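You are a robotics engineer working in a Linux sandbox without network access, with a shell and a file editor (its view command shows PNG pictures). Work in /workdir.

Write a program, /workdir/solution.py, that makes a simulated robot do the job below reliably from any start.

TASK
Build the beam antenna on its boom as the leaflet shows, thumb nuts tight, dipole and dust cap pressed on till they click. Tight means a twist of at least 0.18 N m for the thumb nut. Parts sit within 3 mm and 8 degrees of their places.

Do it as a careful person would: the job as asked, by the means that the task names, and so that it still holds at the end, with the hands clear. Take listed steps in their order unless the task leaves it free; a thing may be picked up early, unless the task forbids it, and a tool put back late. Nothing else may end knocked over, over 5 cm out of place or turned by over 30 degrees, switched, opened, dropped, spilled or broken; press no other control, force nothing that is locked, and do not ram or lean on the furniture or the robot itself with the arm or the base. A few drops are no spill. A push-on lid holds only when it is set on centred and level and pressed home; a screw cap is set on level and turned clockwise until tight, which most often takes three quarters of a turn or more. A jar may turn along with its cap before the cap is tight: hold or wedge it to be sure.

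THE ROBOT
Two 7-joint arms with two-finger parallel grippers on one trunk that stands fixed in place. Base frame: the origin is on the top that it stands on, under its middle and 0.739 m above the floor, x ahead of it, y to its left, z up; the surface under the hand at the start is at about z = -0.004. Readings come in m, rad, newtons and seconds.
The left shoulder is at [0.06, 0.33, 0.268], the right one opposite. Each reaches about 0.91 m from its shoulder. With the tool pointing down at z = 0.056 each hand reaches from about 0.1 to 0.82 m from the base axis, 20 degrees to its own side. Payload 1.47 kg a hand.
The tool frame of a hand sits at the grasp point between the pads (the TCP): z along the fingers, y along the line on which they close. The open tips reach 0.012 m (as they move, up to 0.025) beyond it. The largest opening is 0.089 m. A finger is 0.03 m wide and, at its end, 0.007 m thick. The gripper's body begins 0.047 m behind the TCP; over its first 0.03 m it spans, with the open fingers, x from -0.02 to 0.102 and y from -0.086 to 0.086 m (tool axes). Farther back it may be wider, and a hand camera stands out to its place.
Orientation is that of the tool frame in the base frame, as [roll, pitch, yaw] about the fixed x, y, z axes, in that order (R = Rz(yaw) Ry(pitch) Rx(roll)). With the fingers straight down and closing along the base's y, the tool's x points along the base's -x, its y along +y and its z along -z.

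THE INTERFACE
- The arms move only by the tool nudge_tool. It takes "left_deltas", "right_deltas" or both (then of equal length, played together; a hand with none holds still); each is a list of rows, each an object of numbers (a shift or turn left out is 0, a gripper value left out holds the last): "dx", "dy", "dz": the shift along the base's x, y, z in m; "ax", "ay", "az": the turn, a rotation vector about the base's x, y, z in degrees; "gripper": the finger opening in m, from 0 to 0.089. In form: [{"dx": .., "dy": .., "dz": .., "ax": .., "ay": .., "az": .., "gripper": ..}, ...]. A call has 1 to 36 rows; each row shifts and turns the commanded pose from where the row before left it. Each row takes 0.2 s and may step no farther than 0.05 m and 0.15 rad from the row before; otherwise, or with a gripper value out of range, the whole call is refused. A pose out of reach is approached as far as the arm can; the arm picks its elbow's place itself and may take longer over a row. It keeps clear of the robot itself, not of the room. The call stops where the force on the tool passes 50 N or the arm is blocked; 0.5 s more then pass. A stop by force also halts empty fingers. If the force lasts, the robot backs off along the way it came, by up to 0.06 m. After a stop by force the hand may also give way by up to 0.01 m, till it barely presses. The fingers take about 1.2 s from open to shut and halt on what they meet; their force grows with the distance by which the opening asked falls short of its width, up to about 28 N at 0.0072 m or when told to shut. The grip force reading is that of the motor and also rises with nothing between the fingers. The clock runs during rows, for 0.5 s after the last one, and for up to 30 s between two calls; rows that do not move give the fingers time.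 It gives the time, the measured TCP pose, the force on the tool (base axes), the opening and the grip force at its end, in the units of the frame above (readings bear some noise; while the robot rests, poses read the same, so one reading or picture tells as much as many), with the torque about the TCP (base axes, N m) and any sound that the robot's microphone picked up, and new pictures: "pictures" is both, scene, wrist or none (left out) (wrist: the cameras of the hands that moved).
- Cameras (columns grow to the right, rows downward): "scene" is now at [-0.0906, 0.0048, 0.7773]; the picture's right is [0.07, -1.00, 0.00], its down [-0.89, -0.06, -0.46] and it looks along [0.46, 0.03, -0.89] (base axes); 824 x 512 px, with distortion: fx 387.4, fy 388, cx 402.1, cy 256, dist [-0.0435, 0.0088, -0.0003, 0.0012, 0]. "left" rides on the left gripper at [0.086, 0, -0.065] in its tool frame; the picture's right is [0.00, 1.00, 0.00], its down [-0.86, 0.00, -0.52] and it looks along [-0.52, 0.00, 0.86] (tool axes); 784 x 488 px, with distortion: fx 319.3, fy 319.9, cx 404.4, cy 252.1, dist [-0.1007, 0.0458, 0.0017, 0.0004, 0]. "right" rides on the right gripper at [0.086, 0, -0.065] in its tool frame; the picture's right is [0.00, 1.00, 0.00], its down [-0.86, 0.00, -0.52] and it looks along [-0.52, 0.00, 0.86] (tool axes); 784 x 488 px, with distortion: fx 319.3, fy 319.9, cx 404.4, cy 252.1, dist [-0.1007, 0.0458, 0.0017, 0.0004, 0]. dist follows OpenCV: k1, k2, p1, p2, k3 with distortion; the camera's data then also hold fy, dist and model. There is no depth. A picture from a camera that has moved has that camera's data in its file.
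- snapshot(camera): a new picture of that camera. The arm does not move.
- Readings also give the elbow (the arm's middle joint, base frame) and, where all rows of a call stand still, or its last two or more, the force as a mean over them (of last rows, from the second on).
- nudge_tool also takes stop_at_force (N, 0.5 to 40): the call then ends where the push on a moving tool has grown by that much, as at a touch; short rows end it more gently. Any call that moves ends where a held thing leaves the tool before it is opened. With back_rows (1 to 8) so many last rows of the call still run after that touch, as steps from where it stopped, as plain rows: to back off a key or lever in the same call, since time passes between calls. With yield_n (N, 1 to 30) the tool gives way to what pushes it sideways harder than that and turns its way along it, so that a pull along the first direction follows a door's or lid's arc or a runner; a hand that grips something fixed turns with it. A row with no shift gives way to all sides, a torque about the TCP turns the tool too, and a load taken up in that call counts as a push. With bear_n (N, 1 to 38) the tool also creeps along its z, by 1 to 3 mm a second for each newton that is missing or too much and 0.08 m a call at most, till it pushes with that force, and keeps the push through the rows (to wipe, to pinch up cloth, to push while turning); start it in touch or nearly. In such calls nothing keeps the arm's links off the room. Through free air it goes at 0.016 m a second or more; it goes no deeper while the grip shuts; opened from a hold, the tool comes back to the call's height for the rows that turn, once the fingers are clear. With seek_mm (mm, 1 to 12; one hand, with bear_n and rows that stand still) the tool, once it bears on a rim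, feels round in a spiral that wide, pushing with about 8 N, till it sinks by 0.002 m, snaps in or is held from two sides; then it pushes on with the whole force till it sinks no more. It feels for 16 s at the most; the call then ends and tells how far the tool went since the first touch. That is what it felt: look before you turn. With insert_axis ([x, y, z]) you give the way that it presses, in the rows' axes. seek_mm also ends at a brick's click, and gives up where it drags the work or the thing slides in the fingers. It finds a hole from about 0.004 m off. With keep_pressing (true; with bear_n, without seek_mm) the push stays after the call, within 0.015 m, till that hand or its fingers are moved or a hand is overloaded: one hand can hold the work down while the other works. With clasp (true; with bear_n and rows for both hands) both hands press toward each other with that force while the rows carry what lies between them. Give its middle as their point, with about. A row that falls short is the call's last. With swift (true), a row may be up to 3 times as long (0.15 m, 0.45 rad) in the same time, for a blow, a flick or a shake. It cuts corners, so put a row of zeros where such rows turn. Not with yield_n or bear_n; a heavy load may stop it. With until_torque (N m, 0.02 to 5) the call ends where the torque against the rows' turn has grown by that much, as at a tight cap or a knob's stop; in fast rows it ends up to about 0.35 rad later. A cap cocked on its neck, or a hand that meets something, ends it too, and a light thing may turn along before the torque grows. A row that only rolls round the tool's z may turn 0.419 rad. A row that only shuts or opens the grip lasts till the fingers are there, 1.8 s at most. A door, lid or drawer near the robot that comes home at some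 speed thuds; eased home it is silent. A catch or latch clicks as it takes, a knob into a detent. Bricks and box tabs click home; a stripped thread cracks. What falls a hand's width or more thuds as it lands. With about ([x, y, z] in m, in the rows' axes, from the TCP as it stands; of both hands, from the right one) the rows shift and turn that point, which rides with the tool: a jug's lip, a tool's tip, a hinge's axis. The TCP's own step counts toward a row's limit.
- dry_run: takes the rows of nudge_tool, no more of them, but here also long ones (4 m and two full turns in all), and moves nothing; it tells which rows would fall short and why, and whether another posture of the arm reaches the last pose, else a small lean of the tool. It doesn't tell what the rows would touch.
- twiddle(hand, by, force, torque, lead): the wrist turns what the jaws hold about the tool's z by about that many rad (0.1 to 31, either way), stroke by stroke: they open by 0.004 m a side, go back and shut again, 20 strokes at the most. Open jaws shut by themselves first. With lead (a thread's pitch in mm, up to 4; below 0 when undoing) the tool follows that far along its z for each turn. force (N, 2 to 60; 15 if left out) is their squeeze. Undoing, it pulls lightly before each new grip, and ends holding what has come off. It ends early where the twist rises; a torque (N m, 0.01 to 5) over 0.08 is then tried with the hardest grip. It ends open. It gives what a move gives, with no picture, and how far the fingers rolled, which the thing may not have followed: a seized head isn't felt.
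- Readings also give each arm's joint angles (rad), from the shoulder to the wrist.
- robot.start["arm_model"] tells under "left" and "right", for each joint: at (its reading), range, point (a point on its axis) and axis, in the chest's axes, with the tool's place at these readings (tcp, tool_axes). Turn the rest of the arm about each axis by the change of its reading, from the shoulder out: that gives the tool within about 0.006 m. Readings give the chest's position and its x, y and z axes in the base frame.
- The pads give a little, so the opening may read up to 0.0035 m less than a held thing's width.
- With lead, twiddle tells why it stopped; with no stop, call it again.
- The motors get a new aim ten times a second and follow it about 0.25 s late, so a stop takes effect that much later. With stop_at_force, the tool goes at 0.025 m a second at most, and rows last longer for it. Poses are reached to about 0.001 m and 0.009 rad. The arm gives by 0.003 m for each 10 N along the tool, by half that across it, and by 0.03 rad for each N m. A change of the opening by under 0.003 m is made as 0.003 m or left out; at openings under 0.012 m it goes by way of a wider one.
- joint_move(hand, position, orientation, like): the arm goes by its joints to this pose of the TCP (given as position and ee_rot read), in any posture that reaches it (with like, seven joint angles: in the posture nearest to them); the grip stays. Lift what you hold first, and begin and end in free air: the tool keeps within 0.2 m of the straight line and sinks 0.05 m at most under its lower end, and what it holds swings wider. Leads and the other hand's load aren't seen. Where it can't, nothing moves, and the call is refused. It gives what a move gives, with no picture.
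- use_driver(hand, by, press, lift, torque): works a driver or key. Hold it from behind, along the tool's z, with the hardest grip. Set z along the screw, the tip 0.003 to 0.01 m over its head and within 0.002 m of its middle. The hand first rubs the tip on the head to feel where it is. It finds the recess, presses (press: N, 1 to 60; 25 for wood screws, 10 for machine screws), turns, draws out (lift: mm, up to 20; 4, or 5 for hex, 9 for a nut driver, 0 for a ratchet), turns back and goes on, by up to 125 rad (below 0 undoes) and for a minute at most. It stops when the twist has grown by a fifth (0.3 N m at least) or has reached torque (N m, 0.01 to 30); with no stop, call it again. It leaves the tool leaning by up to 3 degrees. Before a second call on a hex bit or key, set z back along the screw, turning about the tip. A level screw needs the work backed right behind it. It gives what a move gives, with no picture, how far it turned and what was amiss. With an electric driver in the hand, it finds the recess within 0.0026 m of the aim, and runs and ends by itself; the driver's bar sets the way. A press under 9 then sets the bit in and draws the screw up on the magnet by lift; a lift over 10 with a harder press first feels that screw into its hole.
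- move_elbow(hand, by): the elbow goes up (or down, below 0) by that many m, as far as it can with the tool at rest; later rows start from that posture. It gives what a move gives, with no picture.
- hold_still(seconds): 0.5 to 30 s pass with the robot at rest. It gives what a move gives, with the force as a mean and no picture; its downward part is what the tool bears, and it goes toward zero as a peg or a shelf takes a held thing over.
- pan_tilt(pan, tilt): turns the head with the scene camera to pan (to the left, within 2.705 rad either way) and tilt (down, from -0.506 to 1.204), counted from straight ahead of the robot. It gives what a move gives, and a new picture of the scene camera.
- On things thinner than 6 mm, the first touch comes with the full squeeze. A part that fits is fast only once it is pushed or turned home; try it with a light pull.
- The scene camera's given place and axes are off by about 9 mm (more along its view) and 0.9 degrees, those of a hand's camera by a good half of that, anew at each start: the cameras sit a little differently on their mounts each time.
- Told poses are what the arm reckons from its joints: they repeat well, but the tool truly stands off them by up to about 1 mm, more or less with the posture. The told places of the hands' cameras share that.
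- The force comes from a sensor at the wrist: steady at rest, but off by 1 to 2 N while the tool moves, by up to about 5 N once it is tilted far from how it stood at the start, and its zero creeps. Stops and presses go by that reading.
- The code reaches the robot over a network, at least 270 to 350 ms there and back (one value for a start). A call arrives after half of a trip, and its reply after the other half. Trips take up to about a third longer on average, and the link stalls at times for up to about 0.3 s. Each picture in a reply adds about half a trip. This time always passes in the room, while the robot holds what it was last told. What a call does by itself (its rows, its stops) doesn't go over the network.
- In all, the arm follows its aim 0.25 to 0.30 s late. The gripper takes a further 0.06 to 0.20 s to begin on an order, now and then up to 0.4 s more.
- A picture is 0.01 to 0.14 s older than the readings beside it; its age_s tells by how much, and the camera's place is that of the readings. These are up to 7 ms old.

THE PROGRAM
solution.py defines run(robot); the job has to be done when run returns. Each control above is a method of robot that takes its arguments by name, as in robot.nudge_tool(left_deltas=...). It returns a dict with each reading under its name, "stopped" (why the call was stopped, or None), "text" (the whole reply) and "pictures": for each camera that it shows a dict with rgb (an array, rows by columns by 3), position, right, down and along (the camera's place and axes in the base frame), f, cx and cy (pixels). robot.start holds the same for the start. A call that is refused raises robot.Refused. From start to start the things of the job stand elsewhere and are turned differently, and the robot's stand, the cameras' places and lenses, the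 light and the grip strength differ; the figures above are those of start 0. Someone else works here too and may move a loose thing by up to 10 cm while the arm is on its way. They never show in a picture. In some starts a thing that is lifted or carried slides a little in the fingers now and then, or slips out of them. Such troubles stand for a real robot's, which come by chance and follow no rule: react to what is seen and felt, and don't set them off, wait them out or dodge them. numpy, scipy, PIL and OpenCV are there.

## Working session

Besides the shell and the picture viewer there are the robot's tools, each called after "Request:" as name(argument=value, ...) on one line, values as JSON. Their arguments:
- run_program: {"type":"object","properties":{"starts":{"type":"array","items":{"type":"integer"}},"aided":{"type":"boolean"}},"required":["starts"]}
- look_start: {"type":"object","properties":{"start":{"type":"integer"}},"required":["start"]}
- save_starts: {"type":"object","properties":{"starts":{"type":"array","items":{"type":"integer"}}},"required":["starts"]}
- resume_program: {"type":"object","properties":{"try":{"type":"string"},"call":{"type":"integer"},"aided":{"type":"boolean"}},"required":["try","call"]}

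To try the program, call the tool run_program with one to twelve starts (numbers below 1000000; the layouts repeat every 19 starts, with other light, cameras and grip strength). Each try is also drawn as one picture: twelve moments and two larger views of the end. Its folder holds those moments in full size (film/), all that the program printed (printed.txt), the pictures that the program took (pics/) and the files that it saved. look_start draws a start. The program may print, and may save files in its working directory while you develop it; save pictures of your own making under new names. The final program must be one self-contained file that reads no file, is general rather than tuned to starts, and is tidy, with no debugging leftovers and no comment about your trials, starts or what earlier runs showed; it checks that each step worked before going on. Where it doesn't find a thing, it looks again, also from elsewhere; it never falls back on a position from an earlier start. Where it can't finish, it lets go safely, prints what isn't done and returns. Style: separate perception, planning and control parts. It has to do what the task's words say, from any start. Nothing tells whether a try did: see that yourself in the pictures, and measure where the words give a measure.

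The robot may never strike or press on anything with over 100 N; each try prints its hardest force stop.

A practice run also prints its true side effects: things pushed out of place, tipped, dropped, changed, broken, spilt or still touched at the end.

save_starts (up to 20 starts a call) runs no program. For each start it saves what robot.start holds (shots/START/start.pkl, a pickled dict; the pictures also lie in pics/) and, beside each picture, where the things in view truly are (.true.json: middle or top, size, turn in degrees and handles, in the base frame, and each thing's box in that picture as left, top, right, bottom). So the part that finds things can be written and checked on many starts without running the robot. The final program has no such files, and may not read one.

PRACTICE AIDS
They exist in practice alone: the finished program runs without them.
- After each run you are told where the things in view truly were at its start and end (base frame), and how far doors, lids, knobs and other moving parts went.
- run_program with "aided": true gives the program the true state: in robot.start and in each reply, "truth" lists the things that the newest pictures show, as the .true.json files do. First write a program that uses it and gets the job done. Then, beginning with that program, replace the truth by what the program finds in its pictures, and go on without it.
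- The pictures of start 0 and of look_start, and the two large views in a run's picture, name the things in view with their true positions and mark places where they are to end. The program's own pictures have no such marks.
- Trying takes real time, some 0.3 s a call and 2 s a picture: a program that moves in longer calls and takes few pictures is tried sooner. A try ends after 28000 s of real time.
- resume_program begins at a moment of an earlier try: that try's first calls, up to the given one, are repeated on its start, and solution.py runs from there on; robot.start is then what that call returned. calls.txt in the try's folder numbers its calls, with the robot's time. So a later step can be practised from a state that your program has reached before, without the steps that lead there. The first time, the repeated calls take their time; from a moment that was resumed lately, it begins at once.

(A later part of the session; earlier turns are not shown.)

```bash
cd /workdir && cat src/e_arm.py src/f_plan.py
```

```text
# ======================================================================
# Planning
# ======================================================================

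def chain(a, b, radius, count):
    """Balls (x, y, z, radius in mm) in a row from a to b."""
    return [[*p, radius] for p in np.linspace(a, b, count)]


# Balls that fill each link of the right arm with all joints at zero, from its shoulder.
LINK_BALLS = (
    chain((0, 0, -245), (0, 0, 0), 48, 10),
    chain((0, 30, 0), (0, 90, 0), 52, 3),
    chain((0, 90, 45), (0, 75, 125), 42, 3) + chain((0, 35, 130), (0, 0, 150), 48, 2),
    chain((0, 0, 195), (52, 0, 293), 47, 4),
    chain((52, -45, 293), (52, -85, 293), 46, 2) + chain((35, -80, 335), (-25, -55, 410), 38, 3)
    + chain((-25, -10, 420), (-25, 0, 460), 42, 2),
    chain((-25, 0, 490), (-25, 0, 545), 40, 3) + chain((-25, 40, 570), (-25, 65, 635), 36, 3),
    chain((-25, 5, 635), (-101, 0, 625), 44, 3) + chain((-101, 0, 660), (-101, 0, 720), 41, 3),
)


def hand_balls(opening):
    """Balls that fill the gripper, in the tool's axes; the fingers' come last."""
    half, tip = opening / MM / 2, tip_reach(opening) / MM
    balls = chain((0, -14, -122), (0, 14, -122), 38, 2) + chain((0, -24, -95), (0, 24, -95), 30, 3)
    balls += chain((0, -30, -68), (0, 30, -68), 22, 3) + chain((-48, 0, -112), (-48, 0, -92), 20, 2)
    balls += chain((15, -37, -59), (15, 37, -59), 11, 6) + chain((-14, -37, -59), (-14, 37, -59), 11, 6)
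    balls += [[91, 0, -76, 20], [66, 0, -98, 11], [48, 0, -110, 12], [0, -43, -164, 12]]
    knuckle = bearing(np.arccos((half - 9) / 55) - 26 * DEG)
    for side in (1, -1):
        balls += [[0, side * (half + 26), tip - 62, 11], [0, side * (half + 11), tip - 53, 16]]
        balls += [[0, side * (35 + out * knuckle[0]), out * knuckle[1] - 91, 9] for out in (34, 49)]
    for side in (1, -1):
        balls += chain((0, side * (half + 7), tip - 14), (0, side * (half + 7), tip - 36), 7, 3)
        for back in (3.5, 15, 30):
            balls += chain((-12, side * (half + 3.5), tip - back), (12, side * (half + 3.5), tip - back), 3.5, 3)
        balls += [[x, side * (half + y), tip - 1, 1] for x in (-14, 14) for y in (1, 6.5)]
    return np.array(balls) * MM


FINGER_BALLS = 32


class Arm:
    """Kinematics of one arm, for many postures at once."""

    def __init__(self, model, chest):
        self.axes = unit(model["axis"])
        self.points = np.array(model["point"]) + chest
        self.tool = pose(np.array(model["tcp"]) + chest, turn(turn_vector(np.array(model["tool_axes"]).T)))
        self.low, self.high = np.array(model["range"]).T
        links = self.links(-np.array(model["at"]))[0]
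        self.points = np.array([apply(link, p) for link, p in zip(links, self.points)])
        self.axes = np.array([link[:3, :3] @ a for link, a in zip(links, self.axes)])
        self.tool = links[7] @ self.tool
        self.shoulder = self.points[0]

    def links(self, postures):
        """How the base and the seven links have moved from the zero posture."""
        postures = np.atleast_2d(postures)
        moves = np.tile(np.eye(4), (len(postures), 8, 1, 1))
        turns = turn((postures[..., None] * self.axes).reshape(-1, 3)).reshape(-1, 7, 3, 3)
        moves[:, 1:, :3, :3] = turns
        moves[:, 1:, :3, 3] = self.points - np.einsum("njab,jb->nja", turns, self.points)
        for i in range(2, 8):
            moves[:, i] = moves[:, i - 1] @ moves[:, i]
        return moves

    def tools(self, postures):
        return self.links(postures)[:, 7] @ self.tool

    def balls(self, postures, on_tool):
        """Middles, radii and link numbers of the arm's balls and of those that ride on the tool."""
        links = self.links(postures)
        frames = [links[:, i] @ pose(self.shoulder) for i in range(7)] + [links[:, 7] @ self.tool]
        mirror = np.array([1, -np.sign(self.shoulder[1]), 1, 1])
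        groups = [mirror * group * MM for group in LINK_BALLS] + [on_tool]
        middles = [g[:, :3] @ f[:, :3, :3].transpose(0, 2, 1) + f[:, None, :3, 3] for f, g in zip(frames, groups)]
        return (np.concatenate(middles, 1), np.concatenate(groups)[:, 3],
                np.repeat(np.arange(8), [len(g) for g in groups]))

    def solve(self, goals, seeds, rounds=20):
        """Postures near the seeds, with joint 3 kept, for the tool poses; and which of them get there."""
        postures, free = np.array(seeds, float, ndmin=2), [0, 1, 3, 4, 5, 6]
        goals = np.broadcast_to(goals, (len(postures), 4, 4))
        for _ in range(rounds):
            links = self.links(postures)
            tools = links[:, 7] @ self.tool
            twist = turn_vector(goals[:, :3, :3] @ tools[:, :3, :3].transpose(0, 2, 1))
            error = np.c_[goals[:, :3, 3] - tools[:, :3, 3], 0.3 * twist]
            axes = np.einsum("njab,jb->nja", links[:, :7, :3, :3], self.axes)
            points = np.einsum("njab,jb->nja", links[:, :7, :3, :3], self.points) + links[:, :7, :3, 3]
            slopes = np.concatenate([np.cross(axes, tools[:, None, :3, 3] - points), 0.3 * axes], 2)[:, free]
            step = np.linalg.solve(slopes @ slopes.transpose(0, 2, 1) + 2e-5 * np.eye(6), slopes @ error[..., None])[..., 0]
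            postures[:, free] += step / np.maximum(1, np.abs(step).max(1, keepdims=True) / 0.6)
        middle = (self.low + self.high) / 2
        postures = middle + wrap(postures - middle)
        return postures, (length(error) < 0.3 * MM) & (self.room(postures) > 0.02)

    def room(self, postures):
        """How far the joints are from their ends."""
        return np.minimum(postures - self.low, self.high - postures).min(-1)

    def reach(self, goals, swivels):
        """Elbow-up postures for the tool poses, with joint 3 at the swivels."""
        wrists = goals[:, :3, 3] - 0.2 * goals[:, :3, 2] - self.shoulder
        seeds = np.tile([0, 0, 0, 2.3, 0, 0.85, 0], (len(goals), 1))
        seeds[:, 0] = heading(wrists.T) * self.axes[0, 2] - swivels
        seeds[:, 2] = swivels
        seen = np.einsum("nab,na->nb", self.tools(seeds)[:, :3, :3], goals[:, :3, 0])
        seeds[:, 6] = heading(seen.T) * (self.axes[6] @ self.tool[:3, 2])
        return self.solve(goals, seeds)


def box(frame, x, y, z):
    """An obstacle with the given ranges (mm) in a frame."""
    ranges = np.array([x, y, z]) * MM
    return frame @ pose(ranges.mean(1)), np.abs(np.diff(ranges)[:, 0]) / 2


def box_corners(obstacle):
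    frame, half = obstacle
    return apply(frame, block(*np.outer(half, (-1, 1))))


class Sighting:
    """A place where a loose part seems to lie; each view that agrees adds to its votes."""

    def __init__(self, kind, place, votes):
        self.kind, self.place, self.votes = kind, place, votes

    def is_at(self, kind, place):
        return self.kind is kind and length(self.place[:2, 3] - place[:2, 3]) < (0.06 if kind.long else 0.022)


class Bench:
    """What is known to stand on the bench. Its frame is where the boom first stood, square to the wall."""

    X_RANGE, Y_RANGE = (-0.53, 0.66), (-0.42, 0.35)

    def __init__(self, boom, shoulders):
        self.frame = self.boom = boom
        self.shoulders = shoulders
        self.leaflet = self.board = self.rack = None
        self.built = []
        self.loose = []
        self.bumps = []
        self.clutter = False

    @property
    def level(self):
        return self.boom[2, 3]

    def foot_box(self):
        return box(self.boom, (-113, 107), (-60, 60), (0, 15))

    def boom_boxes(self):
        boxes = [box(self.boom, (-194, 194), (-10.5, 10.5), (49, BOOM_TOP)),
                 box(self.boom, (-23, 17), (-20, 20), (15, 50)),
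                 box(self.boom, (SOCKET_PLACE - 15, SOCKET_PLACE + 15), (-20, 20), (BOOM_TOP, SOCKET_TOP))]
        boxes += [box(self.boom, (x - 3, x + 3), (-3, 3), (BOOM_TOP, STUD_TOP)) for x in STUD_PLACES]
        return boxes + [box(self.boom @ seat.place, *ranges) for seat in self.built for ranges in seat.kind.bounds]

    @staticmethod
    def mast_boxes():
        return [box(np.eye(4), (-55, 55), (-55, 55), (-10, 25)), box(np.eye(4), (-60, 75), (-28, 28), (25, 135)),
                box(pose(0.12 * Z, turn(-9.5 * DEG * Y)), (-30, 25), (-25, 25), (0, 400))]

    def leaflet_boxes(self, depth=3):
        """The leaflet's stand, with its slanting panel taken to be this thick."""
        panel = self.leaflet @ pose(-96 * MM * Y, turn(62.1 * DEG * X))
        return [box(panel, (-211, 211), (0, 299), (-depth, 2)), box(self.leaflet, (-211, 211), (-96, 97), (0, 2)),
                box(self.leaflet, (-110, 110), (0, 97), (0, 170))]

    def plate_boxes(self):
        """The dark patches under the arms."""
        return [box(pose([*s[:2], self.level]), (-94, 84), (-68, 68), (0, 8)) for s in self.shoulders]

    def furniture(self):
        """The wall, the neighbouring jobs, the head, and the larger things of this job."""
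        boxes = [box(self.frame, (-2000, 2000), (358, 900), (0, 2000)),
                 box(self.frame, (660, 1500), (-350, 360), (0, 200)),
                 box(self.frame, (820, 1500), (150, 360), (0, 280)),
                 box(self.frame, (-1500, -518), (-110, 140), (0, 40)),
                 box(self.frame, (-555, -515), (65, 115), (0, 92)),
                 box(self.frame, (-1500, -760), (-200, 140), (0, 100)),
                 box(self.frame, (-1500, -700), (140, 360), (0, 280)),
                 box(np.eye(4), (-170, -20), (-60, 60), (450, 860)),
                 box(self.board, (-95, 95), (-100, 100), (0, 8)), self.foot_box()]
        boxes += [box(self.rack, *ranges) for ranges in RACK_BLOCKS if self.rack is not None]
        return boxes + self.boom_boxes() + self.mast_boxes() + self.leaflet_boxes(130)

    def obstacles(self):
        parts = [box(s.place, *ranges) for s in self.loose if s.votes > 1.2 for ranges in s.kind.bounds]
        return self.furniture() + parts + self.bumps

    def height_over(self, points):
        """How far points are from what a part could lie on."""
        return np.minimum(points[..., 2] - self.level, box_distance(self.furniture(), points))

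    def distance(self, points):
        """How far points are from the bench top, from all on it, and from the zones that the robot keeps free around its feet."""
        zone = np.interp(points[..., 2] / MM, (0, 25, 40, 100, 135, 200), (65, 69, 79, 76, 55, -200)) * MM
        return np.min([points[..., 2] - self.level, box_distance(self.obstacles(), points)]
                      + [length((points - shoulder)[..., :2]) - zone for shoulder in self.shoulders], 0)

    def masks(self, view):
        """Pixels that show tall furniture; those that show dark plates; and those on top of the boom's foot."""
        groups = (self.boom_boxes() + self.mast_boxes() + self.leaflet_boxes(), self.plate_boxes() + [self.foot_box()],
                  [box(self.boom, (-107, 101), (-54, 54), (14, 15))])
        return [view.silhouette([fine_edges(box_corners(b)) for b in boxes], np.eye(4), 2) for boxes in groups]

    def note(self, top):
        """Takes in what a top view shows, and doubts what it should show but does not."""
        self.clutter = np.where(top.open, top.coloured, self.clutter)
        confirmed = []
        wanted = dict.fromkeys(seat.kind for seat in SEATS if seat not in self.built)
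        for kind in wanted:
            for place, suits in top.spots(kind):
                sighting = next((s for s in self.loose if s.is_at(kind, place)), None)
                if sighting is None:
                    sighting = Sighting(kind, place, 0)
                    self.loose.append(sighting)
                if 3 * suits > 0.8 * sighting.votes:
                    sighting.place = place
                sighting.votes = max(sighting.votes, min(sighting.votes + suits, 3 * suits))
                confirmed.append(sighting)
        for sighting in self.loose:
            if sighting not in confirmed and top.sees(sighting.place[:3, 3]):
                sighting.votes -= 1
        self.loose = [s for s in self.loose if s.votes > 0 and s.kind in wanted]

    def forget(self, kind, place):
        """Drops the sightings that a part with this pose accounts for."""
        def within(sighting):
            return kind.shape.distance(apply(inverse(place), sighting.place[None, :3, 3]))[0] < 6 * MM
        self.loose = [s for s in self.loose if not s.is_at(kind, place) and not within(s)]

    def note_bump(self, tool, opening):
        """Something unseen lies under one of the finger tips."""
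        half, tip = opening / MM / 2, tip_reach(opening) / MM
        self.bumps += [box(tool, (-12, 12), (side * (half + 1), side * (half + 7)), (tip, tip + 6)) for side in (1, -1)]

    def doubt_around(self, place):
        self.bumps = []
        for sighting in self.loose:
            if length(sighting.place[:3, 3] - place[:3, 3]) < 0.1:
                sighting.votes = min(sighting.votes, 0.1)

    def expect(self, kind, place):
        self.forget(kind, place)
        self.loose.append(Sighting(kind, place, 3.5))

    def free_room(self, points):
        """How much bare bench lies around the spots under the points."""
        clutter = np.pad(cv2.erode(self.clutter.astype(np.uint8), brush(5))[1:-1, 1:-1], 1, constant_values=1)
        cells = (apply(inverse(self.frame), points)[..., :2] - [self.X_RANGE[0], self.Y_RANGE[0]]) / TopView.CELL
        columns, rows = np.clip(cells, 0, np.array(clutter.shape[::-1]) - 1).astype(int).T
        rooms = [cv2.distanceTransform(1 - clutter, cv2.DIST_L2, 3)[rows, columns].T * TopView.CELL,
                 box_distance(self.obstacles(), points * [1, 1, 0] + self.level * Z), points[..., 0] - 0.06]
        return np.min(rooms + [length((points - shoulder)[..., :2]) - 0.14 for shoulder in self.shoulders], 0)

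    def free_spots(self, room, near):
        """A few spots on the bench that are near a point and have about this much room."""
        x, y = np.meshgrid(np.arange(*self.X_RANGE, 0.04), np.arange(*self.Y_RANGE, 0.04))
        spots = apply(self.frame, np.c_[x.ravel(), y.ravel(), 0 * x.ravel()])
        return spots[np.argsort(length(spots - near) + 12 * np.maximum(room - self.free_room(spots), 0))[:14:2]]


def box_distance(boxes, points):
    nearest = np.inf
    for frame, half in boxes:
        over = np.abs((points - frame[:3, 3]) @ frame[:3, :3]) - half
        outside = np.maximum(over, 0)
        depth = np.minimum(np.maximum(np.maximum(over[..., 0], over[..., 1]), over[..., 2]), 0)
        nearest = np.minimum(nearest, np.sqrt(np.einsum("...i,...i", outside, outside)) + depth)
    return nearest


def fine_edges(corners):
    """Points on all lines between the corners, so that a large box can be drawn through a bending lens."""
    shares = np.linspace(0, 0.5, 4)[:, None, None, None]
    return (corners * shares + corners[:, None] * (1 - shares)).reshape(-1, 3)


def tool_axes(approach, closing):
    return np.stack([np.cross(closing, approach), closing, approach], 1)


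def downward(azimuth, lean=0.0):
< truncated lines 294-305 >
...r_balls
        self.load, self.on_tool = load, np.r_[hand_balls(opening), load]
        self.delicate = FINGER_BALLS + len(load)
        self.setbacks = setbacks

    def hand_gaps(self, tools):
        """Room around the gripper's body, and around its fingers and load, at the tool poses."""
        middles = self.on_tool[:, :3] @ tools[:, :3, :3].transpose(0, 2, 1) + tools[:, None, :3, 3]
        gaps = self.bench.distance(middles) - self.on_tool[:, 3]
        return gaps[:, :-self.delicate].min(1), gaps[:, -self.delicate:].min(1)

    def gaps(self, postures):
        """Room between the arm and the bench's things, and between the arm and the robot."""
        middles, radii, links = self.arm.balls(postures, self.on_tool)
        moving = links > 2
        to_bench = (self.bench.distance(middles[:, moving]) - radii[moving] - 8 * MM * (links[moving] < 7)).min(1)
        others, other_radii = self.other_balls
        far, near = links > 4, links < 3
        return to_bench, np.minimum(
            ball_gap(middles[:, moving], radii[moving], others[None], other_radii),
            ball_gap(middles[:, far], radii[far], middles[:, near], radii[near]))

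    def ranked(self, tools, costs, room=3 * MM):
        """(cost, number, posture) for those tool poses that the arm can take, the cheapest first."""
        tools = np.array(tools)
        costs = costs + 0.3 * min(self.setbacks, 4) * np.random.default_rng(self.setbacks).random(len(tools))
        body, fingers = self.hand_gaps(tools)
        left, found = np.flatnonzero((body > max(room, 2 * MM)) & (fingers > room)), []
        for swivels in ((0,), (0.5, -0.5, 1.0, -1.0)):
            if len(left) == 0:
                break
            numbers, swivel = np.repeat(left, len(swivels)), np.tile(swivels, len(left))
            postures, good = self.arm.reach(tools[numbers], swivel)
            if not good.any():
                continue
            numbers, postures = numbers[good], postures[good]
            to_bench, to_robot = self.gaps(postures)
            strain = (8 * np.maximum(0.25 - self.arm.room(postures), 0) + 100 * np.maximum(0.03 - to_robot, 0)
                      + 2 * np.maximum(0.8 - postures[:, 3], 0) + 6 * np.maximum(postures[:, 3] - 2.95, 0)
                      + 2 * np.maximum(0.4 - np.abs(postures[:, 5]), 0))
            total = (costs[numbers] + strain + 60 * np.maximum(room + 0.015 - body[numbers], 0)
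                     + 0.5 * np.abs(postures[:, 2]) + 0.1 * np.abs(postures - self.posture).max(1))
            clear = (to_bench > room) & (to_robot > 4 * MM)
            found += zip(total[clear], numbers[clear], postures[clear])
            left = np.setdiff1d(left, numbers[clear & (strain < 0.3)])
            left = left[costs[left] < min((f[0] for f in found), default=np.inf)]
        return sorted(found, key=lambda f: f[0])

    def looks(self, target, size, camera, distances, apart=()):
        """Ranked postures from which the hand's camera has a free sight of a target, away from earlier eyes."""
        tools, costs = [], []
        for azimuth, lean, distance in itertools.product(range(0, 360, 30), (-25, -10, 5, 20, 35), distances):
            axes = downward(azimuth * DEG, lean * DEG)
            tools.append(pose(target - axes @ apply(camera, distance * Z), axes))
            costs.append(((lean - 10) / 28) ** 2 + 8 * (distance - distances[0]))
        tools, costs = np.array(tools), np.array(costs)
        eyes = (tools @ camera)[:, :3, 3]
        shares = np.linspace(0.2, 0.9, 12)
        lines = target + (eyes - target)[:, None] * shares[:, None]
        free = box_distance(self.bench.furniture(), lines)
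        for shoulder in self.bench.shoulders:
            free = np.minimum(free, length((lines - shoulder)[..., :2]) - 0.05)
        costs += 300 * np.maximum(size * (1 - shares) - free, 0).max(1)
        for eye in apart:
            costs += 6 * np.maximum(0.5 - angle_between(eyes - target, eye - target), 0)
        order = np.argsort(costs)
        return [posture for _, _, posture in self.ranked(tools[order], costs[order], 12 * MM)]

    def looks_from(self, target, camera, azimuth, lean, distance):
        """Ranked postures from which the hand's camera sees a target from about this side."""
        changes = np.array(list(itertools.product((0, 0.25, -0.25, 0.5, -0.5), (0, 0.17, 0.35), (0, 0.04))))
        axes = [downward(azimuth + a, lean + b) for a, b, _ in changes]
        tools = [pose(target - a @ apply(camera, (distance + c) * Z), a) for a, c in zip(axes, changes[:, 2])]
        return [posture for _, _, posture in self.ranked(tools, np.abs(changes) @ [0.6, 0.6, 3], 0.025)]

    def overviews(self, target, camera):
        """Ranked postures from which the hand's camera looks down on a wide stretch around a target."""
        tools, costs = [], []
        for azimuth, lean, distance in itertools.product(range(0, 360, 30), (25, 10, -5), (0.36, 0.3, 0.44)):
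            axes = downward(azimuth * DEG, lean * DEG)
            tools.append(pose(target - axes @ apply(camera, distance * unit([0, -0.12, 1])), axes))
            costs.append((25 - lean) / 30 + 5 * abs(distance - 0.36))
        return [posture for _, _, posture in self.ranked(tools, costs, 0.03)]

    def backed_off(self, posture, by, room):
        """The posture after a straight shift of the tool; None if that way is not clear."""
        tool = self.arm.tools(posture)[0]
        goals = np.array([shifted(tool, share * by) for share in np.linspace(0, 1, 8)])
        postures, good = self.arm.solve(goals, [posture] * len(goals))
        to_bench, to_robot = self.gaps(postures)
        smooth = np.abs(np.diff(postures, axis=0)).max() < 0.15
        return postures[-1] if good.all() and smooth and to_bench.min() > 0.7 * room and to_robot.min() > 3 * MM else None

    def sidestep(self, by):
        """The least level shift after which the tool can be drawn back by so much without its load catching the boom."""
        load = apply(self.arm.tools(self.posture)[0], self.load[:, :3])
        swept = load + np.linspace(0.3, 1.2, 12)[:, None, None] * by
        for reach, angle in itertools.product((0, 0.012, 0.025, 0.045, 0.07), range(0, 360, 30)):
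            aside = reach * bearing(angle * DEG)
            if box_distance(self.bench.boom_boxes(), swept + aside).min() > 5 * MM:
                if reach == 0 or self.backed_off(self.posture, aside, MM) is not None:
                    return aside
        return np.zeros(3)

    def _straight(self, a, b, ends, room):
        """Whether all joints may turn evenly from one posture to the other; near the way's ends less room will do."""
        postures = np.linspace(a, b, int(np.abs((b - a) * [3, 3, 2, 2, 1, 1, 0.6]).max() / 0.06) + 3)
        for gaps, wanted in zip(self.gaps(np.r_[ends, postures]), (room, 0.6 * room)):
            eased = gaps[:2, None] - 1.5 * MM + 1.6 * room * np.abs(postures - ends[:, None]).max(2)
            if (gaps[2:] < np.minimum(wanted, eased.min(0))).any():
                return False
        return True

    def _legs(self, a, b):
        """Stops on the way from one posture to the other, between which the tool goes fairly straight."""
        places = self.arm.tools(np.linspace(a, b, 15))[:, :3, 3]
        chord = np.linspace(places[0], places[-1], len(places))
        if length(places - chord).max() < 0.17 and places[:, 2].min() > chord[:, 2].min() - 0.035:
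            return [b]
        return self._legs(a, (a + b) / 2) + self._legs((a + b) / 2, b)

    def _stops(self, ends):
        """The ends of a way, and postures above and beside them through which it may lead."""
        stops = list(ends)
        for posture, tool in zip(ends, self.arm.tools(ends)):
            outward = unit((tool[:3, 3] - self.arm.shoulder) * [1, 1, 0])
            shifts = [-0.06 * tool[:3, 2], 0.06 * Z, 0.13 * Z, 0.22 * Z, 0.12 * (Z + outward), 0.12 * (Z - outward),
                      0.1 * (Z + X), 0.1 * (Z - X)]
            postures, good = self.arm.solve([shifted(tool, s) for s in shifts], [posture] * len(shifts))
            stops += list(postures[good])
            stops += [np.array([posture[0] + posture[2], -0.5, 0, 2.35, 0, 1.3, roll]) for roll in ends[:, 6]]
        stops += [np.array([0, lift, 0, 1.8 - lift, 0, 1.3, roll]) for lift in (-0.3, -0.8) for roll in ends[:, 6]]
        return np.array(stops)

    def _route(self, stops, room):
        """The numbers of the stops on the shortest clear route from the first to the second, or None."""
        cost = np.abs((stops - stops[:, None]) * [1.5, 1.5, 1, 1, 1, 1, 0.5]).max(2) + 0.6
        frontier, reached = [(0.0, [0])], set()
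        while frontier:
            frontier.sort(key=lambda f: -f[0] - cost[f[1][-1], 1] * (f[1][-1] != 1))
            spent, route = frontier.pop()
            if route[-1] in reached or (len(route) > 1 and not self._straight(*stops[route[-2:]], stops[:2], room)):
                continue
            if route[-1] == 1:
                return route
            reached.add(route[-1])
            frontier += [(spent + cost[route[-1], i], route + [i]) for i in range(len(stops)) if i not in reached]
        return None

    def way(self, goal, room):
        """Postures that lead to the goal with this much room around the arm, or None."""
        stops = self._stops(np.array([self.posture, goal]))
        route = self._route(stops, room)
        return route and [leg for a, b in zip(route, route[1:]) for leg in self._legs(stops[a], stops[b])]


def ball_gap(a, a_radii, b, b_radii):
    """The least gap between two sets of balls, for each posture."""
    squares = (a * a).sum(2)[:, :, None] + (b * b).sum(2)[:, None] - 2 * a @ b.transpose(0, 2, 1)
    return (np.sqrt(np.maximum(squares, 0)) - a_radii[:, None] - b_radii).min((1, 2))


FROM_BELOW = 128 * DEG


class Grip:
    """A way to hold a part: the tool's pose in the part's axes, and the part's width there."""

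    def __init__(self, tool, width, cost):
        self.tool, self.width, self.cost = tool, width, cost


def grips(kind, down):
    """Ways to take a part as it lies; down is given in its axes."""
    found = []

    def add(axes, tips, width, cost, give=4.5):
        slant = angle_between(axes[:, 2], down)
        for shallow in np.linspace(0, 1, 4) if slant < 62 * DEG else ():
            tool = pose(tips - (tip_reach(width) + shallow * give * MM) * axes[:, 2], axes)
            found.append(Grip(tool, width, cost + 0.5 * slant + abs(axes[:, 1] @ down) + 2 * shallow ** 2))

    for (closing, width), lean in itertools.product(kind.jaws, np.arange(-165, 181, 15) * DEG):
        axes = tool_axes(-Z, closing) @ turn(lean * Y)
        most = 7 if abs(lean) > FROM_BELOW else 9
        aside = np.clip(14 * np.sin(lean), -most, most) * MM * axes[:, 0]
        if lean == 0:
            add(axes, kind.tips * Z, width, 20 * width)
        elif abs(lean) > FROM_BELOW:
            add(axes, kind.shape.pieces[0].mean(0) + 3 * MM * axes[:, 2] + aside, width, 5 + 2 * (np.pi - abs(lean)))
        else:
            tips = min(-kind.tips + MM, 4 * MM) * axes[:, 2] + aside
            add(axes, tips, width, 2.5 + abs(lean) + (0 if -50 * DEG < lean < 95 * DEG else 6))
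    if kind.flat:
        thickness, reach = kind.flat
        for end, edge, lean, out in itertools.product((1, -1), (1, -1), (0, -15, -30), (56, 66, 48)):
            axes = tool_axes(edge * X, edge * end * Z) @ turn(lean * DEG * Y)
            tips = np.array([edge * reach, end * out, 0]) * MM
            add(axes, tips, thickness * MM, 6 - lean / 20 + abs(out - 58) / 10, reach + 2)
    return found


def squared(held, grip):
    """A part's pose in the hand once the shut jaws have centred it and turned it square to them."""
    pads = pose(0.018 * Z)
    held = pads @ pose(axes=align(held[:3, :3] @ grip.tool[:3, 1], Y)) @ inverse(pads) @ held
    held[1, 3] = inverse(grip.tool)[1, 3]
    return held


def laying_poses(kind, held, bench, near):
    """Poses near a point, with their costs, in which a held part can be let go; upright is best."""
    found = []
    axis = Y if kind.long else held[1, :3]
    spots = bench.free_spots(kind.shape.radius + (0 if kind.long else 0.04), near)
    for tilt, cost in ((0, 0), (12, 0.5), (-12, 0.5), (24, 1.5), (-24, 1.5), (90, 5), (-90, 5), (180, 6)):
        for spot, angle, drop in itertools.product(spots, range(0, 360, 45), (3, 7)):
            axes = bench.frame[:3, :3] @ turn(angle * DEG * Z) @ turn(tilt * DEG * axis)
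            height = drop * MM - (kind.shape.corners @ axes[2]).min()
            if (axes @ held[2, :3])[2] < -0.4:
                found.append((pose(spot + height * Z, axes), cost + drop / 5))
    rooms = bench.free_room(np.array([apply(place, kind.shape.samples) for place, _ in found])).min(1)
    return [(place, cost + 30 * max(0.035 - room, 0)) for (place, cost), room in zip(found, rooms) if room > 0.01]


def taking_grips(kind, held, width):
    """Ways for the other hand to take a part that is held by its flat end, or from below."""
    giver = inverse(held)
    if kind.long and abs(held[1, 2]) > 0.5:
        return [min((g for g in grips(kind, -Z) if g.tool[1, 0] * giver[1, 3] < 0), key=lambda g: g.cost)]
    if kind.long:
        return [min((g for g in grips(kind, edge) if g.tool[1, 3] * giver[1, 0] < -0.02), key=lambda g: g.cost)
                for edge in (X, -X)]
    # The fingers come aslant, so that just their corners go in between the jaws that hold the part.
    reached = apply(giver, [[x, 0, tip_reach(width)] for x in (-0.013, 0.013)])[:, 2].max()
    corner = max(reached - width / 2 + 3.5 * MM, -4.5 * MM) * Z
    found = []
    for closing in np.outer((1, -1), unit(np.cross(Z, giver[:3, 1]))):
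        across = max(kind.jaws, key=lambda jaws: jaws[0] @ closing)[1]
        axes = tool_axes(-Z, closing) @ turn(45 * DEG * Y)
        found.append(Grip(pose(corner - axes @ [-0.015, 0, tip_reach(across)], axes), across, 0))
    return found


def meetings(options, held, boom, toward):
    """Where two hands can both hold a part: the taker's grip, its tool's pose, the giver's, and a cost."""
    found = []
    for grip, swing, slant, roll in itertools.product(options, (0, -25, 25, -50, 50), (30, 45, 60, 75), range(4)):
        outward = bearing(toward + swing * DEG)
        back = np.sin(slant * DEG) * outward + np.cos(slant * DEG) * Z
        taker = pose(axes=tool_axes(-back, np.cross(Z, outward)) @ turn(roll * np.pi / 2 * Z))
        giver = taker @ inverse(grip.tool) @ inverse(held)
        cost = abs(swing) / 100 + (slant * DEG) ** 2 + angle_between(giver[:3, 2], -Z) ** 2
        for along, across, height in itertools.product((0, -0.08, 0.08), (-0.1, -0.04, 0.03), (0.17, 0.22, 0.28)):
            place = apply(boom, [0, across, height]) * [1, 0, 1] + along * Y
            if giver[2, 2] < 0.1:
                found.append((grip, shifted(taker, place), shifted(giver, place), cost + 5 * height))
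    return found
```

```bash
cd /workdir && sed -n 176,194p src/f_plan.py; cat src/f_seats.py src/g_control.py
```

```text
def downward(azimuth, lean=0.0):
    """Tool axes with the fingers down and the camera toward the azimuth; a lean lifts the camera."""
    return tool_axes(-Z, bearing(azimuth - np.pi / 2)) @ turn(lean * Y)


class Planner:
    """Chooses postures and ways for one arm that keep clear of the bench and of the robot.

    The more setbacks a step has had, the more its choices stray from the cheapest one.
    """

    def __init__(self, arm, bench, posture, opening, load, other_balls, setbacks):
        self.arm, self.bench, self.posture, self.other_balls = arm, bench, posture, other_balls
        self.load, self.on_tool = load, np.r_[hand_balls(opening), load]
        self.delicate = FINGER_BALLS + len(load)
        self.setbacks = setbacks



class Seat:
    """Where a part belongs, in the boom's axes.

    Measured up from there, entry is where the part first meets its mate, and rest is where it may be let go.
    """

    def __init__(self, kind, along, height, entry, rest):
        self.kind, self.place = kind, pose(np.array([along, 0, height]) * MM)
        self.entry, self.rest = entry * MM, rest * MM
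        self.name = f"{kind.name} {along + 194} mm from the red end"


SEATS = ([Seat(SADDLES, x, 73.7, 26, 6) for x in STUD_PLACES]
         + [Seat(kind, x, 84, 16, 5) for kind, x in zip(ELEMENTS, STUD_PLACES)]
         + [Seat(NUTS, x, 95, 8, 6) for x in STUD_PLACES]
         + [Seat(DIPOLES, SOCKET_PLACE, 95, 9, 2), Seat(CAPS, SOCKET_PLACE, 111.9, 9.6, 1)])


class HoleSearch:
    """Keeps the odds of where a hole lies, as level offsets of the tool from its first aim."""

    def __init__(self, sight):
        self.spots = np.mgrid[-22:23, -22:23].reshape(2, -1).T * 0.2 * MM
        self.aims = np.mgrid[-4:5, -4:5].reshape(2, -1).T * MM
        along = self.spots @ unit(sight[:2])
        self.odds = (1 + (length(self.spots) ** 2 - 0.6 * along ** 2) / (1.2 * MM) ** 2) ** -2.5

    def missed(self, aim, at, push):
        """The part stood up at this offset; on a bevel, the push points toward the hole."""
        toward = self.spots - at
        far = length(toward)
        slant = np.clip(length(push[:2]) / push[2] - 0.35, 0, 0.4) / 0.4
        self.odds *= np.where(far < 0.7 * MM, 0.03, np.where(far < 1.1 * MM, 0.5, 1))
        self.odds *= np.where(length(self.spots - aim) < 0.6 * MM, 0.5, 1)
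        self.odds *= 1 + 12 * slant * (far < 1.8 * MM) * (unit(toward) @ unit(push[:2]) > 0.5)

    def next_aim(self):
        return self.aims[((length(self.aims[:, None] - self.spots) < 0.8 * MM) @ self.odds).argmax()]


# ======================================================================
# Control
# ======================================================================

WIDE_OPEN = 0.089


class Trouble(Exception):
    """A step did not work out; it may be tried again."""


class Link:
    """The line to the robot, which keeps its newest readings and the sounds that it has heard."""

    def __init__(self, robot):
        self.robot, self.readings, self.sounds = robot, dict(robot.start), ""

    def call(self, name, **arguments):
        try:
            reply = getattr(self.robot, name)(**arguments)
        except self.robot.Refused as refusal:
            raise Trouble(f"{name} was refused: {refusal}") from refusal
        self.readings.update(reply)
        self.sounds += str(reply.get("heard", ""))
        return reply

    def picture(self, camera):
        return self.call("snapshot", camera=camera)["pictures"][camera]


class Hand:
    """One arm with its gripper and camera."""

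    def __init__(self, link, side):
        self.link, self.side = link, side
        self.arm = Arm(link.readings["arm_model"][side], np.array(link.readings["chest position"]))
        self.told_camera = inverse(self.pose) @ View(link.readings["pictures"][side]).told
        self.mount = np.eye(4)
        self.other = self.bench = self.boom = None
        self.kind = self.held = self.width = None
        self.setbacks = 0

    def read(self, name):
        return np.array(self.link.readings[f"{self.side}_{name}"], float)

    @property
    def pose(self):
        return pose(self.read("position"), Rotation.from_euler("xyz", self.read("ee_rot")).as_matrix())

    @property
    def posture(self):
        return self.read("joint angles")

    @property
    def opening(self):
        return float(self.read("opening"))

    @property
    def camera(self):
        return self.told_camera @ self.mount

    @property
    def part(self):
        """Where the held part is."""
        return self.pose @ self.held

    def has_lost_part(self):
        return self.kind is not None and self.opening < max(self.width - 5 * MM, 0.3 * self.width)

    def holds_by_end(self):
        """Whether the jaws lie on the flat faces of a long part."""
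        return self.kind.long and abs(self.held[1, 2]) > 0.5

    def holds_from_below(self):
        return angle_between(self.held[:3, 2], -Z) > FROM_BELOW

    def holds_well(self):
        """Whether the part is held from above, and by more than its rim."""
        top = self.kind.shape.pieces[0][:, 2].max()
        depth = tip_reach(self.width) - apply(self.held, top * Z)[2]
        return angle_between(self.held[:3, 2], -Z) < 38 * DEG and depth > 0.4 * (top - self.kind.tips)

    def load_balls(self):
        if self.kind is None:
            return np.zeros((0, 4))
        points = apply(self.held, self.kind.shape.samples)
        return np.c_[points, np.zeros(len(points))]

    def balls(self, posture=None, with_fingers=True):
        on_tool = hand_balls(self.opening)
        on_tool = np.r_[on_tool, self.load_balls()] if with_fingers else on_tool[:-FINGER_BALLS]
        middles, radii, _ = self.arm.balls(self.posture if posture is None else posture, on_tool)
        return middles[0], radii

    def planner(self, opening=None, other_balls=None):
        """For the hand as it is, or for the empty hand with that opening."""
        load = self.load_balls()[:None if opening is None else 0]
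        return Planner(self.arm, self.bench, self.posture, self.opening if opening is None else opening,
                       load, other_balls or self.other.balls(), self.setbacks)

    def view(self, depth=np.inf):
        """A picture from the resting hand, with the robot's own parts up to that depth marked as covered."""
        self.link.call("hold_still", seconds=0.5)
        view = View(self.link.picture(self.side), self.mount)
        fingers = [corners * MM for corners, _ in finger_pieces(self.opening)]
        view.blocked = view.silhouette(fingers, self.pose, 4)
        middles, radii = self.balls()
        view.cover(middles[:18], radii[:18])
        middles, radii = self.other.balls()
        view.cover(middles, radii * (length(middles - view.eye) < depth))
        return view

    def nudge(self, rows, **options):
        return self.link.call("nudge_tool", **{self.side + "_deltas": rows}, **options)

    @staticmethod
    def rows(shift, twist=np.zeros(3), step=0.02):
        count = int(min(32, max(1, np.ceil(length(shift) / step), np.ceil(length(twist) / 0.1))))
        values = np.r_[shift, np.asarray(twist) / DEG] / count
        return [dict(zip(("dx", "dy", "dz", "ax", "ay", "az"), values.tolist()))] * count

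    def offset(self, goal):
        now = self.pose
        return goal[:3, 3] - now[:3, 3], turn_vector(goal[:3, :3] @ now[:3, :3].T)

    def move(self, goal, step=0.02, **options):
        """Straight to a pose of the tool."""
        return self.nudge(self.rows(*self.offset(goal), step), **options)

    def shift(self, by, step=0.02, **options):
        return self.nudge(self.rows(by, step=step), **options)

    def settle(self, goal):
        """To a nearby pose, as closely as the arm's steps of a millimetre and half a degree allow."""
        for _ in range(4):
            shift, twist = self.offset(goal)
            if np.abs(shift).max() < 0.62 * MM and np.abs(twist).max() < 0.4 * DEG:
                return
            self.nudge(self.rows(np.round(shift / MM) * MM, np.round(2 * twist / DEG) * DEG / 2, 0.01) + [{}] * 2)

    def feel(self, shift=np.zeros(3)):
        """Makes a small slow shift and gives the force on the tool at rest after it."""
        self.nudge(self.rows(shift, step=2 * MM) + [{}] * 2)
        return self.read("mean force")

    def ease(self, free, push, allowed=2.5):
        """Gives way to a sideways push; free is the force reading out of touch. Gives the push that is left."""
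        for _ in range(3):
            if length(push[:2]) < allowed:
                break
            push = self.feel(np.round(0.9 * unit(push * [1, 1, 0])) * MM) - free
        return push

    def approach(self, goal):
        """Straight to a pose, giving up at a touch."""
        stopped = self.move(goal, 5 * MM, stop_at_force=6)["stopped"]
        if stopped:
            raise Trouble(f"the {self.side} hand stopped: {stopped}")
        self.settle(goal)

    def grip(self, opening):
        return self.nudge([{"gripper": float(np.clip(opening, 0, WIDE_OPEN))}])

    def release(self, opening):
        self.grip(opening)
        self.kind = self.held = self.width = None

    def travel(self, goals):
        """By the joints to the first of these postures that has a clear way."""
        for room, goal in itertools.product((0.025, 0.014, 0.006, 0.07), goals[:3]):
            if np.abs(goal - self.posture).max() < 0.003:
                return
            way = self.planner().way(goal, room)
            if way is not None and all(self._joint_move(posture) for posture in way):
                return
        raise Trouble(f"the {self.side} arm has no clear way")

    def _joint_move(self, posture, splits=2):
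        """Whether the arm got there; a move that is refused is tried again in halves."""
        tool = self.arm.tools(posture)[0]
        try:
            reply = self.link.call("joint_move", hand=self.side, position=tool[:3, 3].tolist(), like=posture.tolist(),
                                   orientation=Rotation.from_matrix(tool[:3, :3]).as_euler("xyz").tolist())
        except Trouble:
            halves = (self.posture + posture) / 2, posture
            return splits > 0 and all(self._joint_move(half, splits - 1) for half in halves)
        if reply["stopped"]:
            raise Trouble(f"the {self.side} arm stopped: {reply['stopped']}")
        return True

    def parked(self):
        """A posture out to the arm's own side, clear of the work."""
        return np.array([np.sign(self.arm.shoulder[1]) * self.arm.axes[0, 2] * 0.9, -0.7, 0, 2.4, 0, 1.44, 0])

    def park(self):
        if np.abs(self.parked() - self.posture)[:6].max() > 0.15:
            self.travel([np.r_[self.parked()[:6], np.clip(self.posture[6], -1.5, 1.5)]])
```

```bash
cd /workdir && sed -n 1,330p src/h_job.py
```

```text
# ======================================================================
# The job
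# ======================================================================

class Scout:
    """Takes the cameras where they are needed, and keeps the bench's record."""

    def __init__(self, link, hands):
        self.link, self.hands = link, hands
        self.bench = None
        self.head_mount = np.eye(4)

    def head_view(self, picture):
        view = View(picture, self.head_mount)
        for hand in self.hands:
            view.cover(*hand.balls())
        return view

    def head_views(self):
        for pan in (0, -0.5, 0.5):
            self.link.call("pan_tilt", pan=pan, tilt=1.08)
            self.link.call("hold_still", seconds=0.5)
            yield self.head_view(self.link.picture("scene"))

    def set_up(self):
        """Finds the boom and the furniture, measures the hand cameras' mounts, and surveys the bench."""
        for view in itertools.chain([self.head_view(self.link.readings["pictures"]["scene"])], self.head_views()):
            boom = find_boom(view)
            if boom is not None:
                break
        else:
            raise Trouble("the boom was not found")
        self.bench = Bench(levelled(boom), [hand.arm.shoulder for hand in self.hands])
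        self._find_furniture(view)
        for hand in self.hands:
            hand.bench = self.bench
        for hand in self.hands:
            hand.other.park()
            self._calibrate(hand)
            self.bench.frame = self.bench.boom = hand.boom
            level_on_boom(view, hand.boom)
            self._find_furniture(view)
            self.sweep(hand)
        self.head_mount = inverse(view.told) @ view.pose

    def _find_furniture(self, view):
        boom = self.bench.boom
        self.bench.leaflet = find_flat(view, LEAFLET, boom @ pose([-0.02, 0.24, 0]), (0.15, 0.15))
        self.bench.board = find_flat(view, BOARD, boom @ pose([0.33, 0.02, 0]), (0.12, 0.12))

    def _calibrate(self, hand):
        target = apply(self.bench.boom, 0.05 * Z)
        outward = heading(target - hand.arm.shoulder)
        views, tools = [], []
        for around, lean, distance in ((-135, 10, 0.24), (-60, 0, 0.22), (0, 25, 0.26), (60, 5, 0.2), (135, 15, 0.24),
                                       (90, 20, 0.3), (30, 10, 0.3), (-30, 10, 0.3), (-90, 20, 0.3)):
            postures = hand.planner().looks_from(target, hand.camera, outward + around * DEG, lean * DEG, distance)
            with contextlib.suppress(Trouble):
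                hand.travel(postures)
                views.append(hand.view())
                tools.append(hand.pose)
            if len(views) >= 5:
                guess, _ = max((scan(view, BOOM, self.bench.boom, (0.03, 0.03), 3 * MM, 3 * DEG, DEG)
                                for view in views[-5:]), key=lambda found: found[1])
                hand.mount, hand.boom = calibrate(views, tools, hand.opening, guess)
                if support(views, BOOM, hand.boom) > 0.55:
                    return
        raise Trouble(f"the {hand.side} camera does not show the boom clearly")

    def look(self, hand, postures):
        hand.travel(postures)
        top = TopView(hand.view(), self.bench)
        self.bench.note(top)
        return top

    def sweep(self, hand, targets=((0.08, -0.14), (0.12, 0.12), (0.4, 0.14), (0.4, -0.12))):
        """Looks over the hand's own half of the bench."""
        side = -np.sign(hand.arm.shoulder[1])
        for x, y in targets:
            with contextlib.suppress(Trouble):
                self.look(hand, hand.planner().overviews(apply(self.bench.frame, [side * x, y, 0]), hand.camera))

    def ready(self, hand):
        hand.other.park()
        if hand.kind is None and hand.opening < WIDE_OPEN - 4 * MM:
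            hand.grip(WIDE_OPEN)

    def _searches(self):
        """Looks ever farther afield."""
        yield
        for view in self.head_views():
            self.bench.note(TopView(view, self.bench))
            yield
        for targets in (((0.05, -0.12), (0.25, 0), (0.05, 0.1)), ((0.42, 0.22), (0.45, -0.05), (0.45, -0.3), (0.15, -0.3))):
            for hand in self.hands:
                self.ready(hand)
                self.sweep(hand, targets)
                yield

    def locate(self, kind):
        """Finds a loose part; gives the hand that is near it, its pose and that hand's views of it."""
        empty = []
        for round_, _ in enumerate(self._searches()):
            for _ in range(4):
                likely = [s for s in self.bench.loose if s.kind is kind and s.votes > 0.8 - 0.11 * round_
                          and not any(s.is_at(kind, place) for place in empty)]
                if not likely:
                    break
                spot = max(likely, key=lambda s: s.votes).place
                hand = min(self.hands, key=lambda h: length(h.arm.shoulder - spot[:3, 3]))
                found = self.examine(hand, kind, spot)
                if found:
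                    self._note_rack(spot, found[1])
                    return hand, *found
                self.bench.loose = [s for s in self.bench.loose if not s.is_at(kind, spot)]
                empty.append(spot)
        raise Trouble(f"no loose {kind.name} was found")

    def _note_rack(self, spot, views):
        around = self.bench.frame @ pose([-0.35, 0, 0], turn(10 * DEG * Z))
        if length(spot[:3, 3] - around[:3, 3]) < 0.3:
            rack, merit = find_rack(views, around)
            if merit > 0.28:
                self.bench.rack = rack

    def examine(self, hand, kind, spot):
        """The pose of the part near a spot, seen from two sides, and those views; None if there is none."""
        self.ready(hand)
        distances = (0.23, 0.28) if kind.long else (0.17, 0.21, 0.26)
        eyes, seen = [], []
        for _ in range(6):
            postures = hand.planner().looks(spot[:3, 3], 0.025, hand.camera, distances, eyes)
            if not postures or len(eyes) > len(seen) + 1:
                break
            top = self.look(hand, postures)
            eyes.append(top.view.eye)
            near = [(length(place[:2, 3] - spot[:2, 3]), suits, place) for place, suits in top.spots(kind)]
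            far, _, place = min(near, key=lambda n: n[0] - 0.1 * n[1], default=(np.inf, 0, None))
            if far > 0.15:
                continue
            if far > (0.06 if kind.long else 0.025):
                eyes, seen = eyes[-1:] if far < 0.06 else [], []
            spot = place
            if far < 0.06:
                seen.append((top.view, spot[:3, 3]))
            if len(seen) > 1:
                views, points = zip(*seen[-2:])
                middle = meeting_point(views, points, spot[:3, 3])
                place, merit = identify(views, kind, pose(middle, spot[:3, :3]), self.bench)
                least = min(support([view], kind.shape, place) for view in views)
                if merit > max(0.75 - 0.06 * len(seen), 0.48) and least > 0.3:
                    return place, list(views)
        return None

    def look_again(self, hand, kind, place, views):
        """The part's pose with one more view, which must not show that it has gone from where it lay."""
        views.append(hand.view(length(place[:3, 3] - (hand.pose @ hand.camera)[:3, 3])))
        if len(edge_votes(views[-1:], kind.shape, place)) < 25:
            return place
        if best_fit(views[-1:], kind.shape, [place], leeway(1, 1.5), (7, 5, 3, 2))[1] > 0.28:
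            return refine(views, kind.shape, place)
        if hand.other.kind:
            return place
        self.bench.note(TopView(views[-1], self.bench))
        raise Trouble(f"the {kind.name} has been moved")

    def _boom_view(self, hand, view, mask_built):
        parts = [(seat.kind, hand.boom @ seat.place) for seat in self.bench.built if mask_built]
        for kind, place in parts + ([(hand.kind, hand.part)] if hand.kind else []):
            view.blocked |= view.silhouette(kind.shape.pieces, place, 4)
        return view

    def boom_in(self, hand, view, seat):
        """The boom as this close view has it; None if it is no longer where it was."""
        boom, merit = follow_boom([self._boom_view(hand, view, True)], hand.boom, 0)
        shift = step_between(hand.boom @ seat.place, boom @ seat.place)[:3]
        return boom if merit > 0.35 and length(shift) < 2.5 * MM else None

    def find_boom_again(self, hand):
        views = []
        for _ in range(4):
            eyes = [view.eye for view in views]
            hand.travel(hand.planner().looks(apply(hand.boom, 0.13 * Z), 0.01, hand.camera, (0.24, 0.3), eyes))
            views.append(self._boom_view(hand, hand.view(), False))
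            boom, merit = follow_boom(views[-3:], hand.boom, 0.12)
            if len(views) > 1 and merit > 0.4:
                hand.other.boom = boom @ inverse(hand.boom) @ hand.other.boom
                hand.boom = self.bench.boom = boom
                return
        raise Trouble("the boom was not found again")

    def on_seat(self, hand, seat):
        """How far above its seat the part stands, seen from where the hand is; None if it does not show there."""
        place = hand.boom @ seat.place
        guesses = [shifted(place, height * Z) for height in np.arange(0, seat.rest + 3 * MM, 2 * MM)]
        found, merit = best_fit([hand.view()], seat.kind.shape, guesses, leeway((0.2, 0.2, 2), (0.3, 0.3, 2)), (6, 4, 3, 2, 2))
        return found[2, 3] - place[2, 3] if merit > 0.3 else None

    def near_seat(self, hand, seat):
        """The pose of a part on or near its seat, seen from two sides, and those views; None if there is none."""
        self.ready(hand)
        place, views = hand.boom @ seat.place, []
        for _ in range(2):
            target = place[:3, 3] + 0.01 * Z
            hand.travel(hand.planner().looks(target, 0, hand.camera, (0.2, 0.25), [view.eye for view in views]))
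            views.append(hand.view())
        guesses = [place @ pose(height * Z, turn(angle * DEG * Z))
                   for height in np.arange(0, seat.entry + MM, 4 * MM) for angle in (0, -6, 6, -15, 15)]
        found, merit = best_fit(views, seat.kind.shape, guesses, leeway((1, 1, 3), 4), (7, 5, 3, 2, 2))
        return (found, views) if merit > 0.3 else None


class Handler:
    """Picks parts up, passes them from hand to hand and lays them down."""

    def __init__(self, scout):
        self.scout, self.bench = scout, scout.bench

    def fetch(self, kind):
        """Finds such a part and picks it up with the hand that gets at it best; gives that hand."""
        hand, place, views = self.scout.locate(kind)
        self.bench.forget(kind, place)
        cost, _ = self._plan(hand, kind, place)
        if cost > 2.5 and self._plan(hand.other, kind, place, hand.balls(hand.parked()))[0] < cost - 1:
            hand = hand.other
            place, views = self.scout.examine(hand, kind, place) or (place, views)
        self.pick(hand, kind, place, views)
        return hand

    @staticmethod
    def _plan(hand, kind, place, other_balls=None):
        """The cost of the best grip; and that grip, the opening before it and the posture to start from, or None."""
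        options, found = grips(kind, -place[2, :3]), []
        for (spare, extra), width in itertools.product(((16, 0), (10, 1)), {grip.width for grip in options}):
            some = [grip for grip in options if grip.width == width]
            planner = hand.planner(width + spare * MM, other_balls)
            ranked = planner.ranked([place @ grip.tool for grip in some], [grip.cost + extra for grip in some], 1.2 * MM)
            found += [(cost, some[i], width + spare * MM, posture, planner) for cost, i, posture in ranked[:20]]
        for cost, grip, opening, posture, planner in sorted(found, key=lambda f: f[0]):
            start = planner.backed_off(posture, -0.05 * (place @ grip.tool)[:3, 2], 1.2 * MM)
            if start is not None:
                return cost, (grip, opening, start)
        return np.inf, None

    def pick(self, hand, kind, place, views):
        self.bench.forget(kind, place)
        try:
            _, plan = self._plan(hand, kind, place)
            if plan is None:
                self.bench.doubt_around(place)
                raise Trouble(f"no grip on the {kind.name} is in reach")
            above = self._take(hand, kind, place, views, *plan)
        except Trouble:
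            self.bench.expect(kind, place)
            raise
        self.bench.bumps = []
        hand.shift(4 * MM * Z)
        aside = hand.planner().sidestep(hand.offset(above)[0])
        if aside.any():
            hand.shift(aside, 5 * MM, stop_at_force=6)
        hand.move(shifted(above, aside), 5 * MM, stop_at_force=8)
        self.inspect(hand)

    def _take(self, hand, kind, place, views, grip, opening, start):
        """Goes in from the start posture and shuts the jaws on the part; gives the pose that it came from."""
        hand.grip(opening)
        hand.travel([start])
        above = hand.pose
        try:
            place = self.scout.look_again(hand, kind, place, views)
            if hand.move(place @ grip.tool, 5 * MM, stop_at_force=4)["stopped"]:
                self.bench.note_bump(hand.pose, opening)
                raise Trouble(f"the fingers met something beside the {kind.name}")
            hand.settle(place @ grip.tool)
            place = self.scout.look_again(hand, kind, place, views)
            if length(hand.offset(place @ grip.tool)[0]) > 1.5 * MM:
                hand.settle(place @ grip.tool)
            held = squared(inverse(hand.pose) @ place, grip)
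            hand.grip(grip.width - 10 * MM)
            if abs(hand.opening - grip.width) > 2.5 * MM:
                hand.grip(opening)
                raise Trouble(f"the fingers missed the {kind.name}")
        except Trouble:
            hand.move(above)
            raise
        hand.kind, hand.held, hand.width = kind, held, grip.width
        return above

    @staticmethod
    def inspect(hand, least=0.0):
        """Finds how the part now sits in the hand, which has to show at least so clearly; gives the view."""
        view = hand.view()
        if hand.has_lost_part():
            raise Trouble(f"the {hand.kind.name} slipped out of the fingers")
        if not hand.holds_by_end():
            hand.held, merit = find_in_hand(view, hand.kind.shape, hand.pose, hand.held)
            if merit < least:
                raise Trouble(f"the {hand.kind.name} has shifted in the fingers")
        return view

    @staticmethod
    def _plan_meeting(giver):
        """The giver's posture, and the other hand's grip, its opening before it and its posture to start from."""
        taker = giver.other
        options = taking_grips(giver.kind, giver.held, giver.width)
        opening = options[0].width + 20 * MM
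        toward = heading(taker.arm.shoulder - giver.arm.shoulder)
        chosen, taking, giving, costs = zip(*meetings(options, giver.held, giver.boom, toward))
        alone = taker.planner(opening, giver.balls(giver.parked()))
        taker_costs = {i: cost for cost, i, _ in reversed(alone.ranked(taking, costs, 0.02))}
        both = [(cost + taker_costs[i] - costs[i], i, posture)
                for cost, i, posture in giver.planner().ranked(giving, costs, 0.02) if i in taker_costs]
        for _, i, posture in sorted(both, key=lambda b: b[0])[:40]:
            planner = taker.planner(opening, giver.balls(posture, with_fingers=False))
            for _, _, there in planner.ranked([taking[i]], [0], 0.02):
                start = planner.backed_off(there, -0.06 * taking[i][:3, 2], 0.02)
                if start is not None:
                    return posture, chosen[i], opening, start
        raise Trouble("the hands cannot meet")

    def pass_on(self, giver):
        """Lets the other hand take the part from another side; gives that hand."""
        taker = giver.other
        taker.park()
        posture, *plan = self._plan_meeting(giver)
        giver.travel([posture])
        self.inspect(giver)
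        self._take(taker, giver.kind, giver.part, [], *plan)
```

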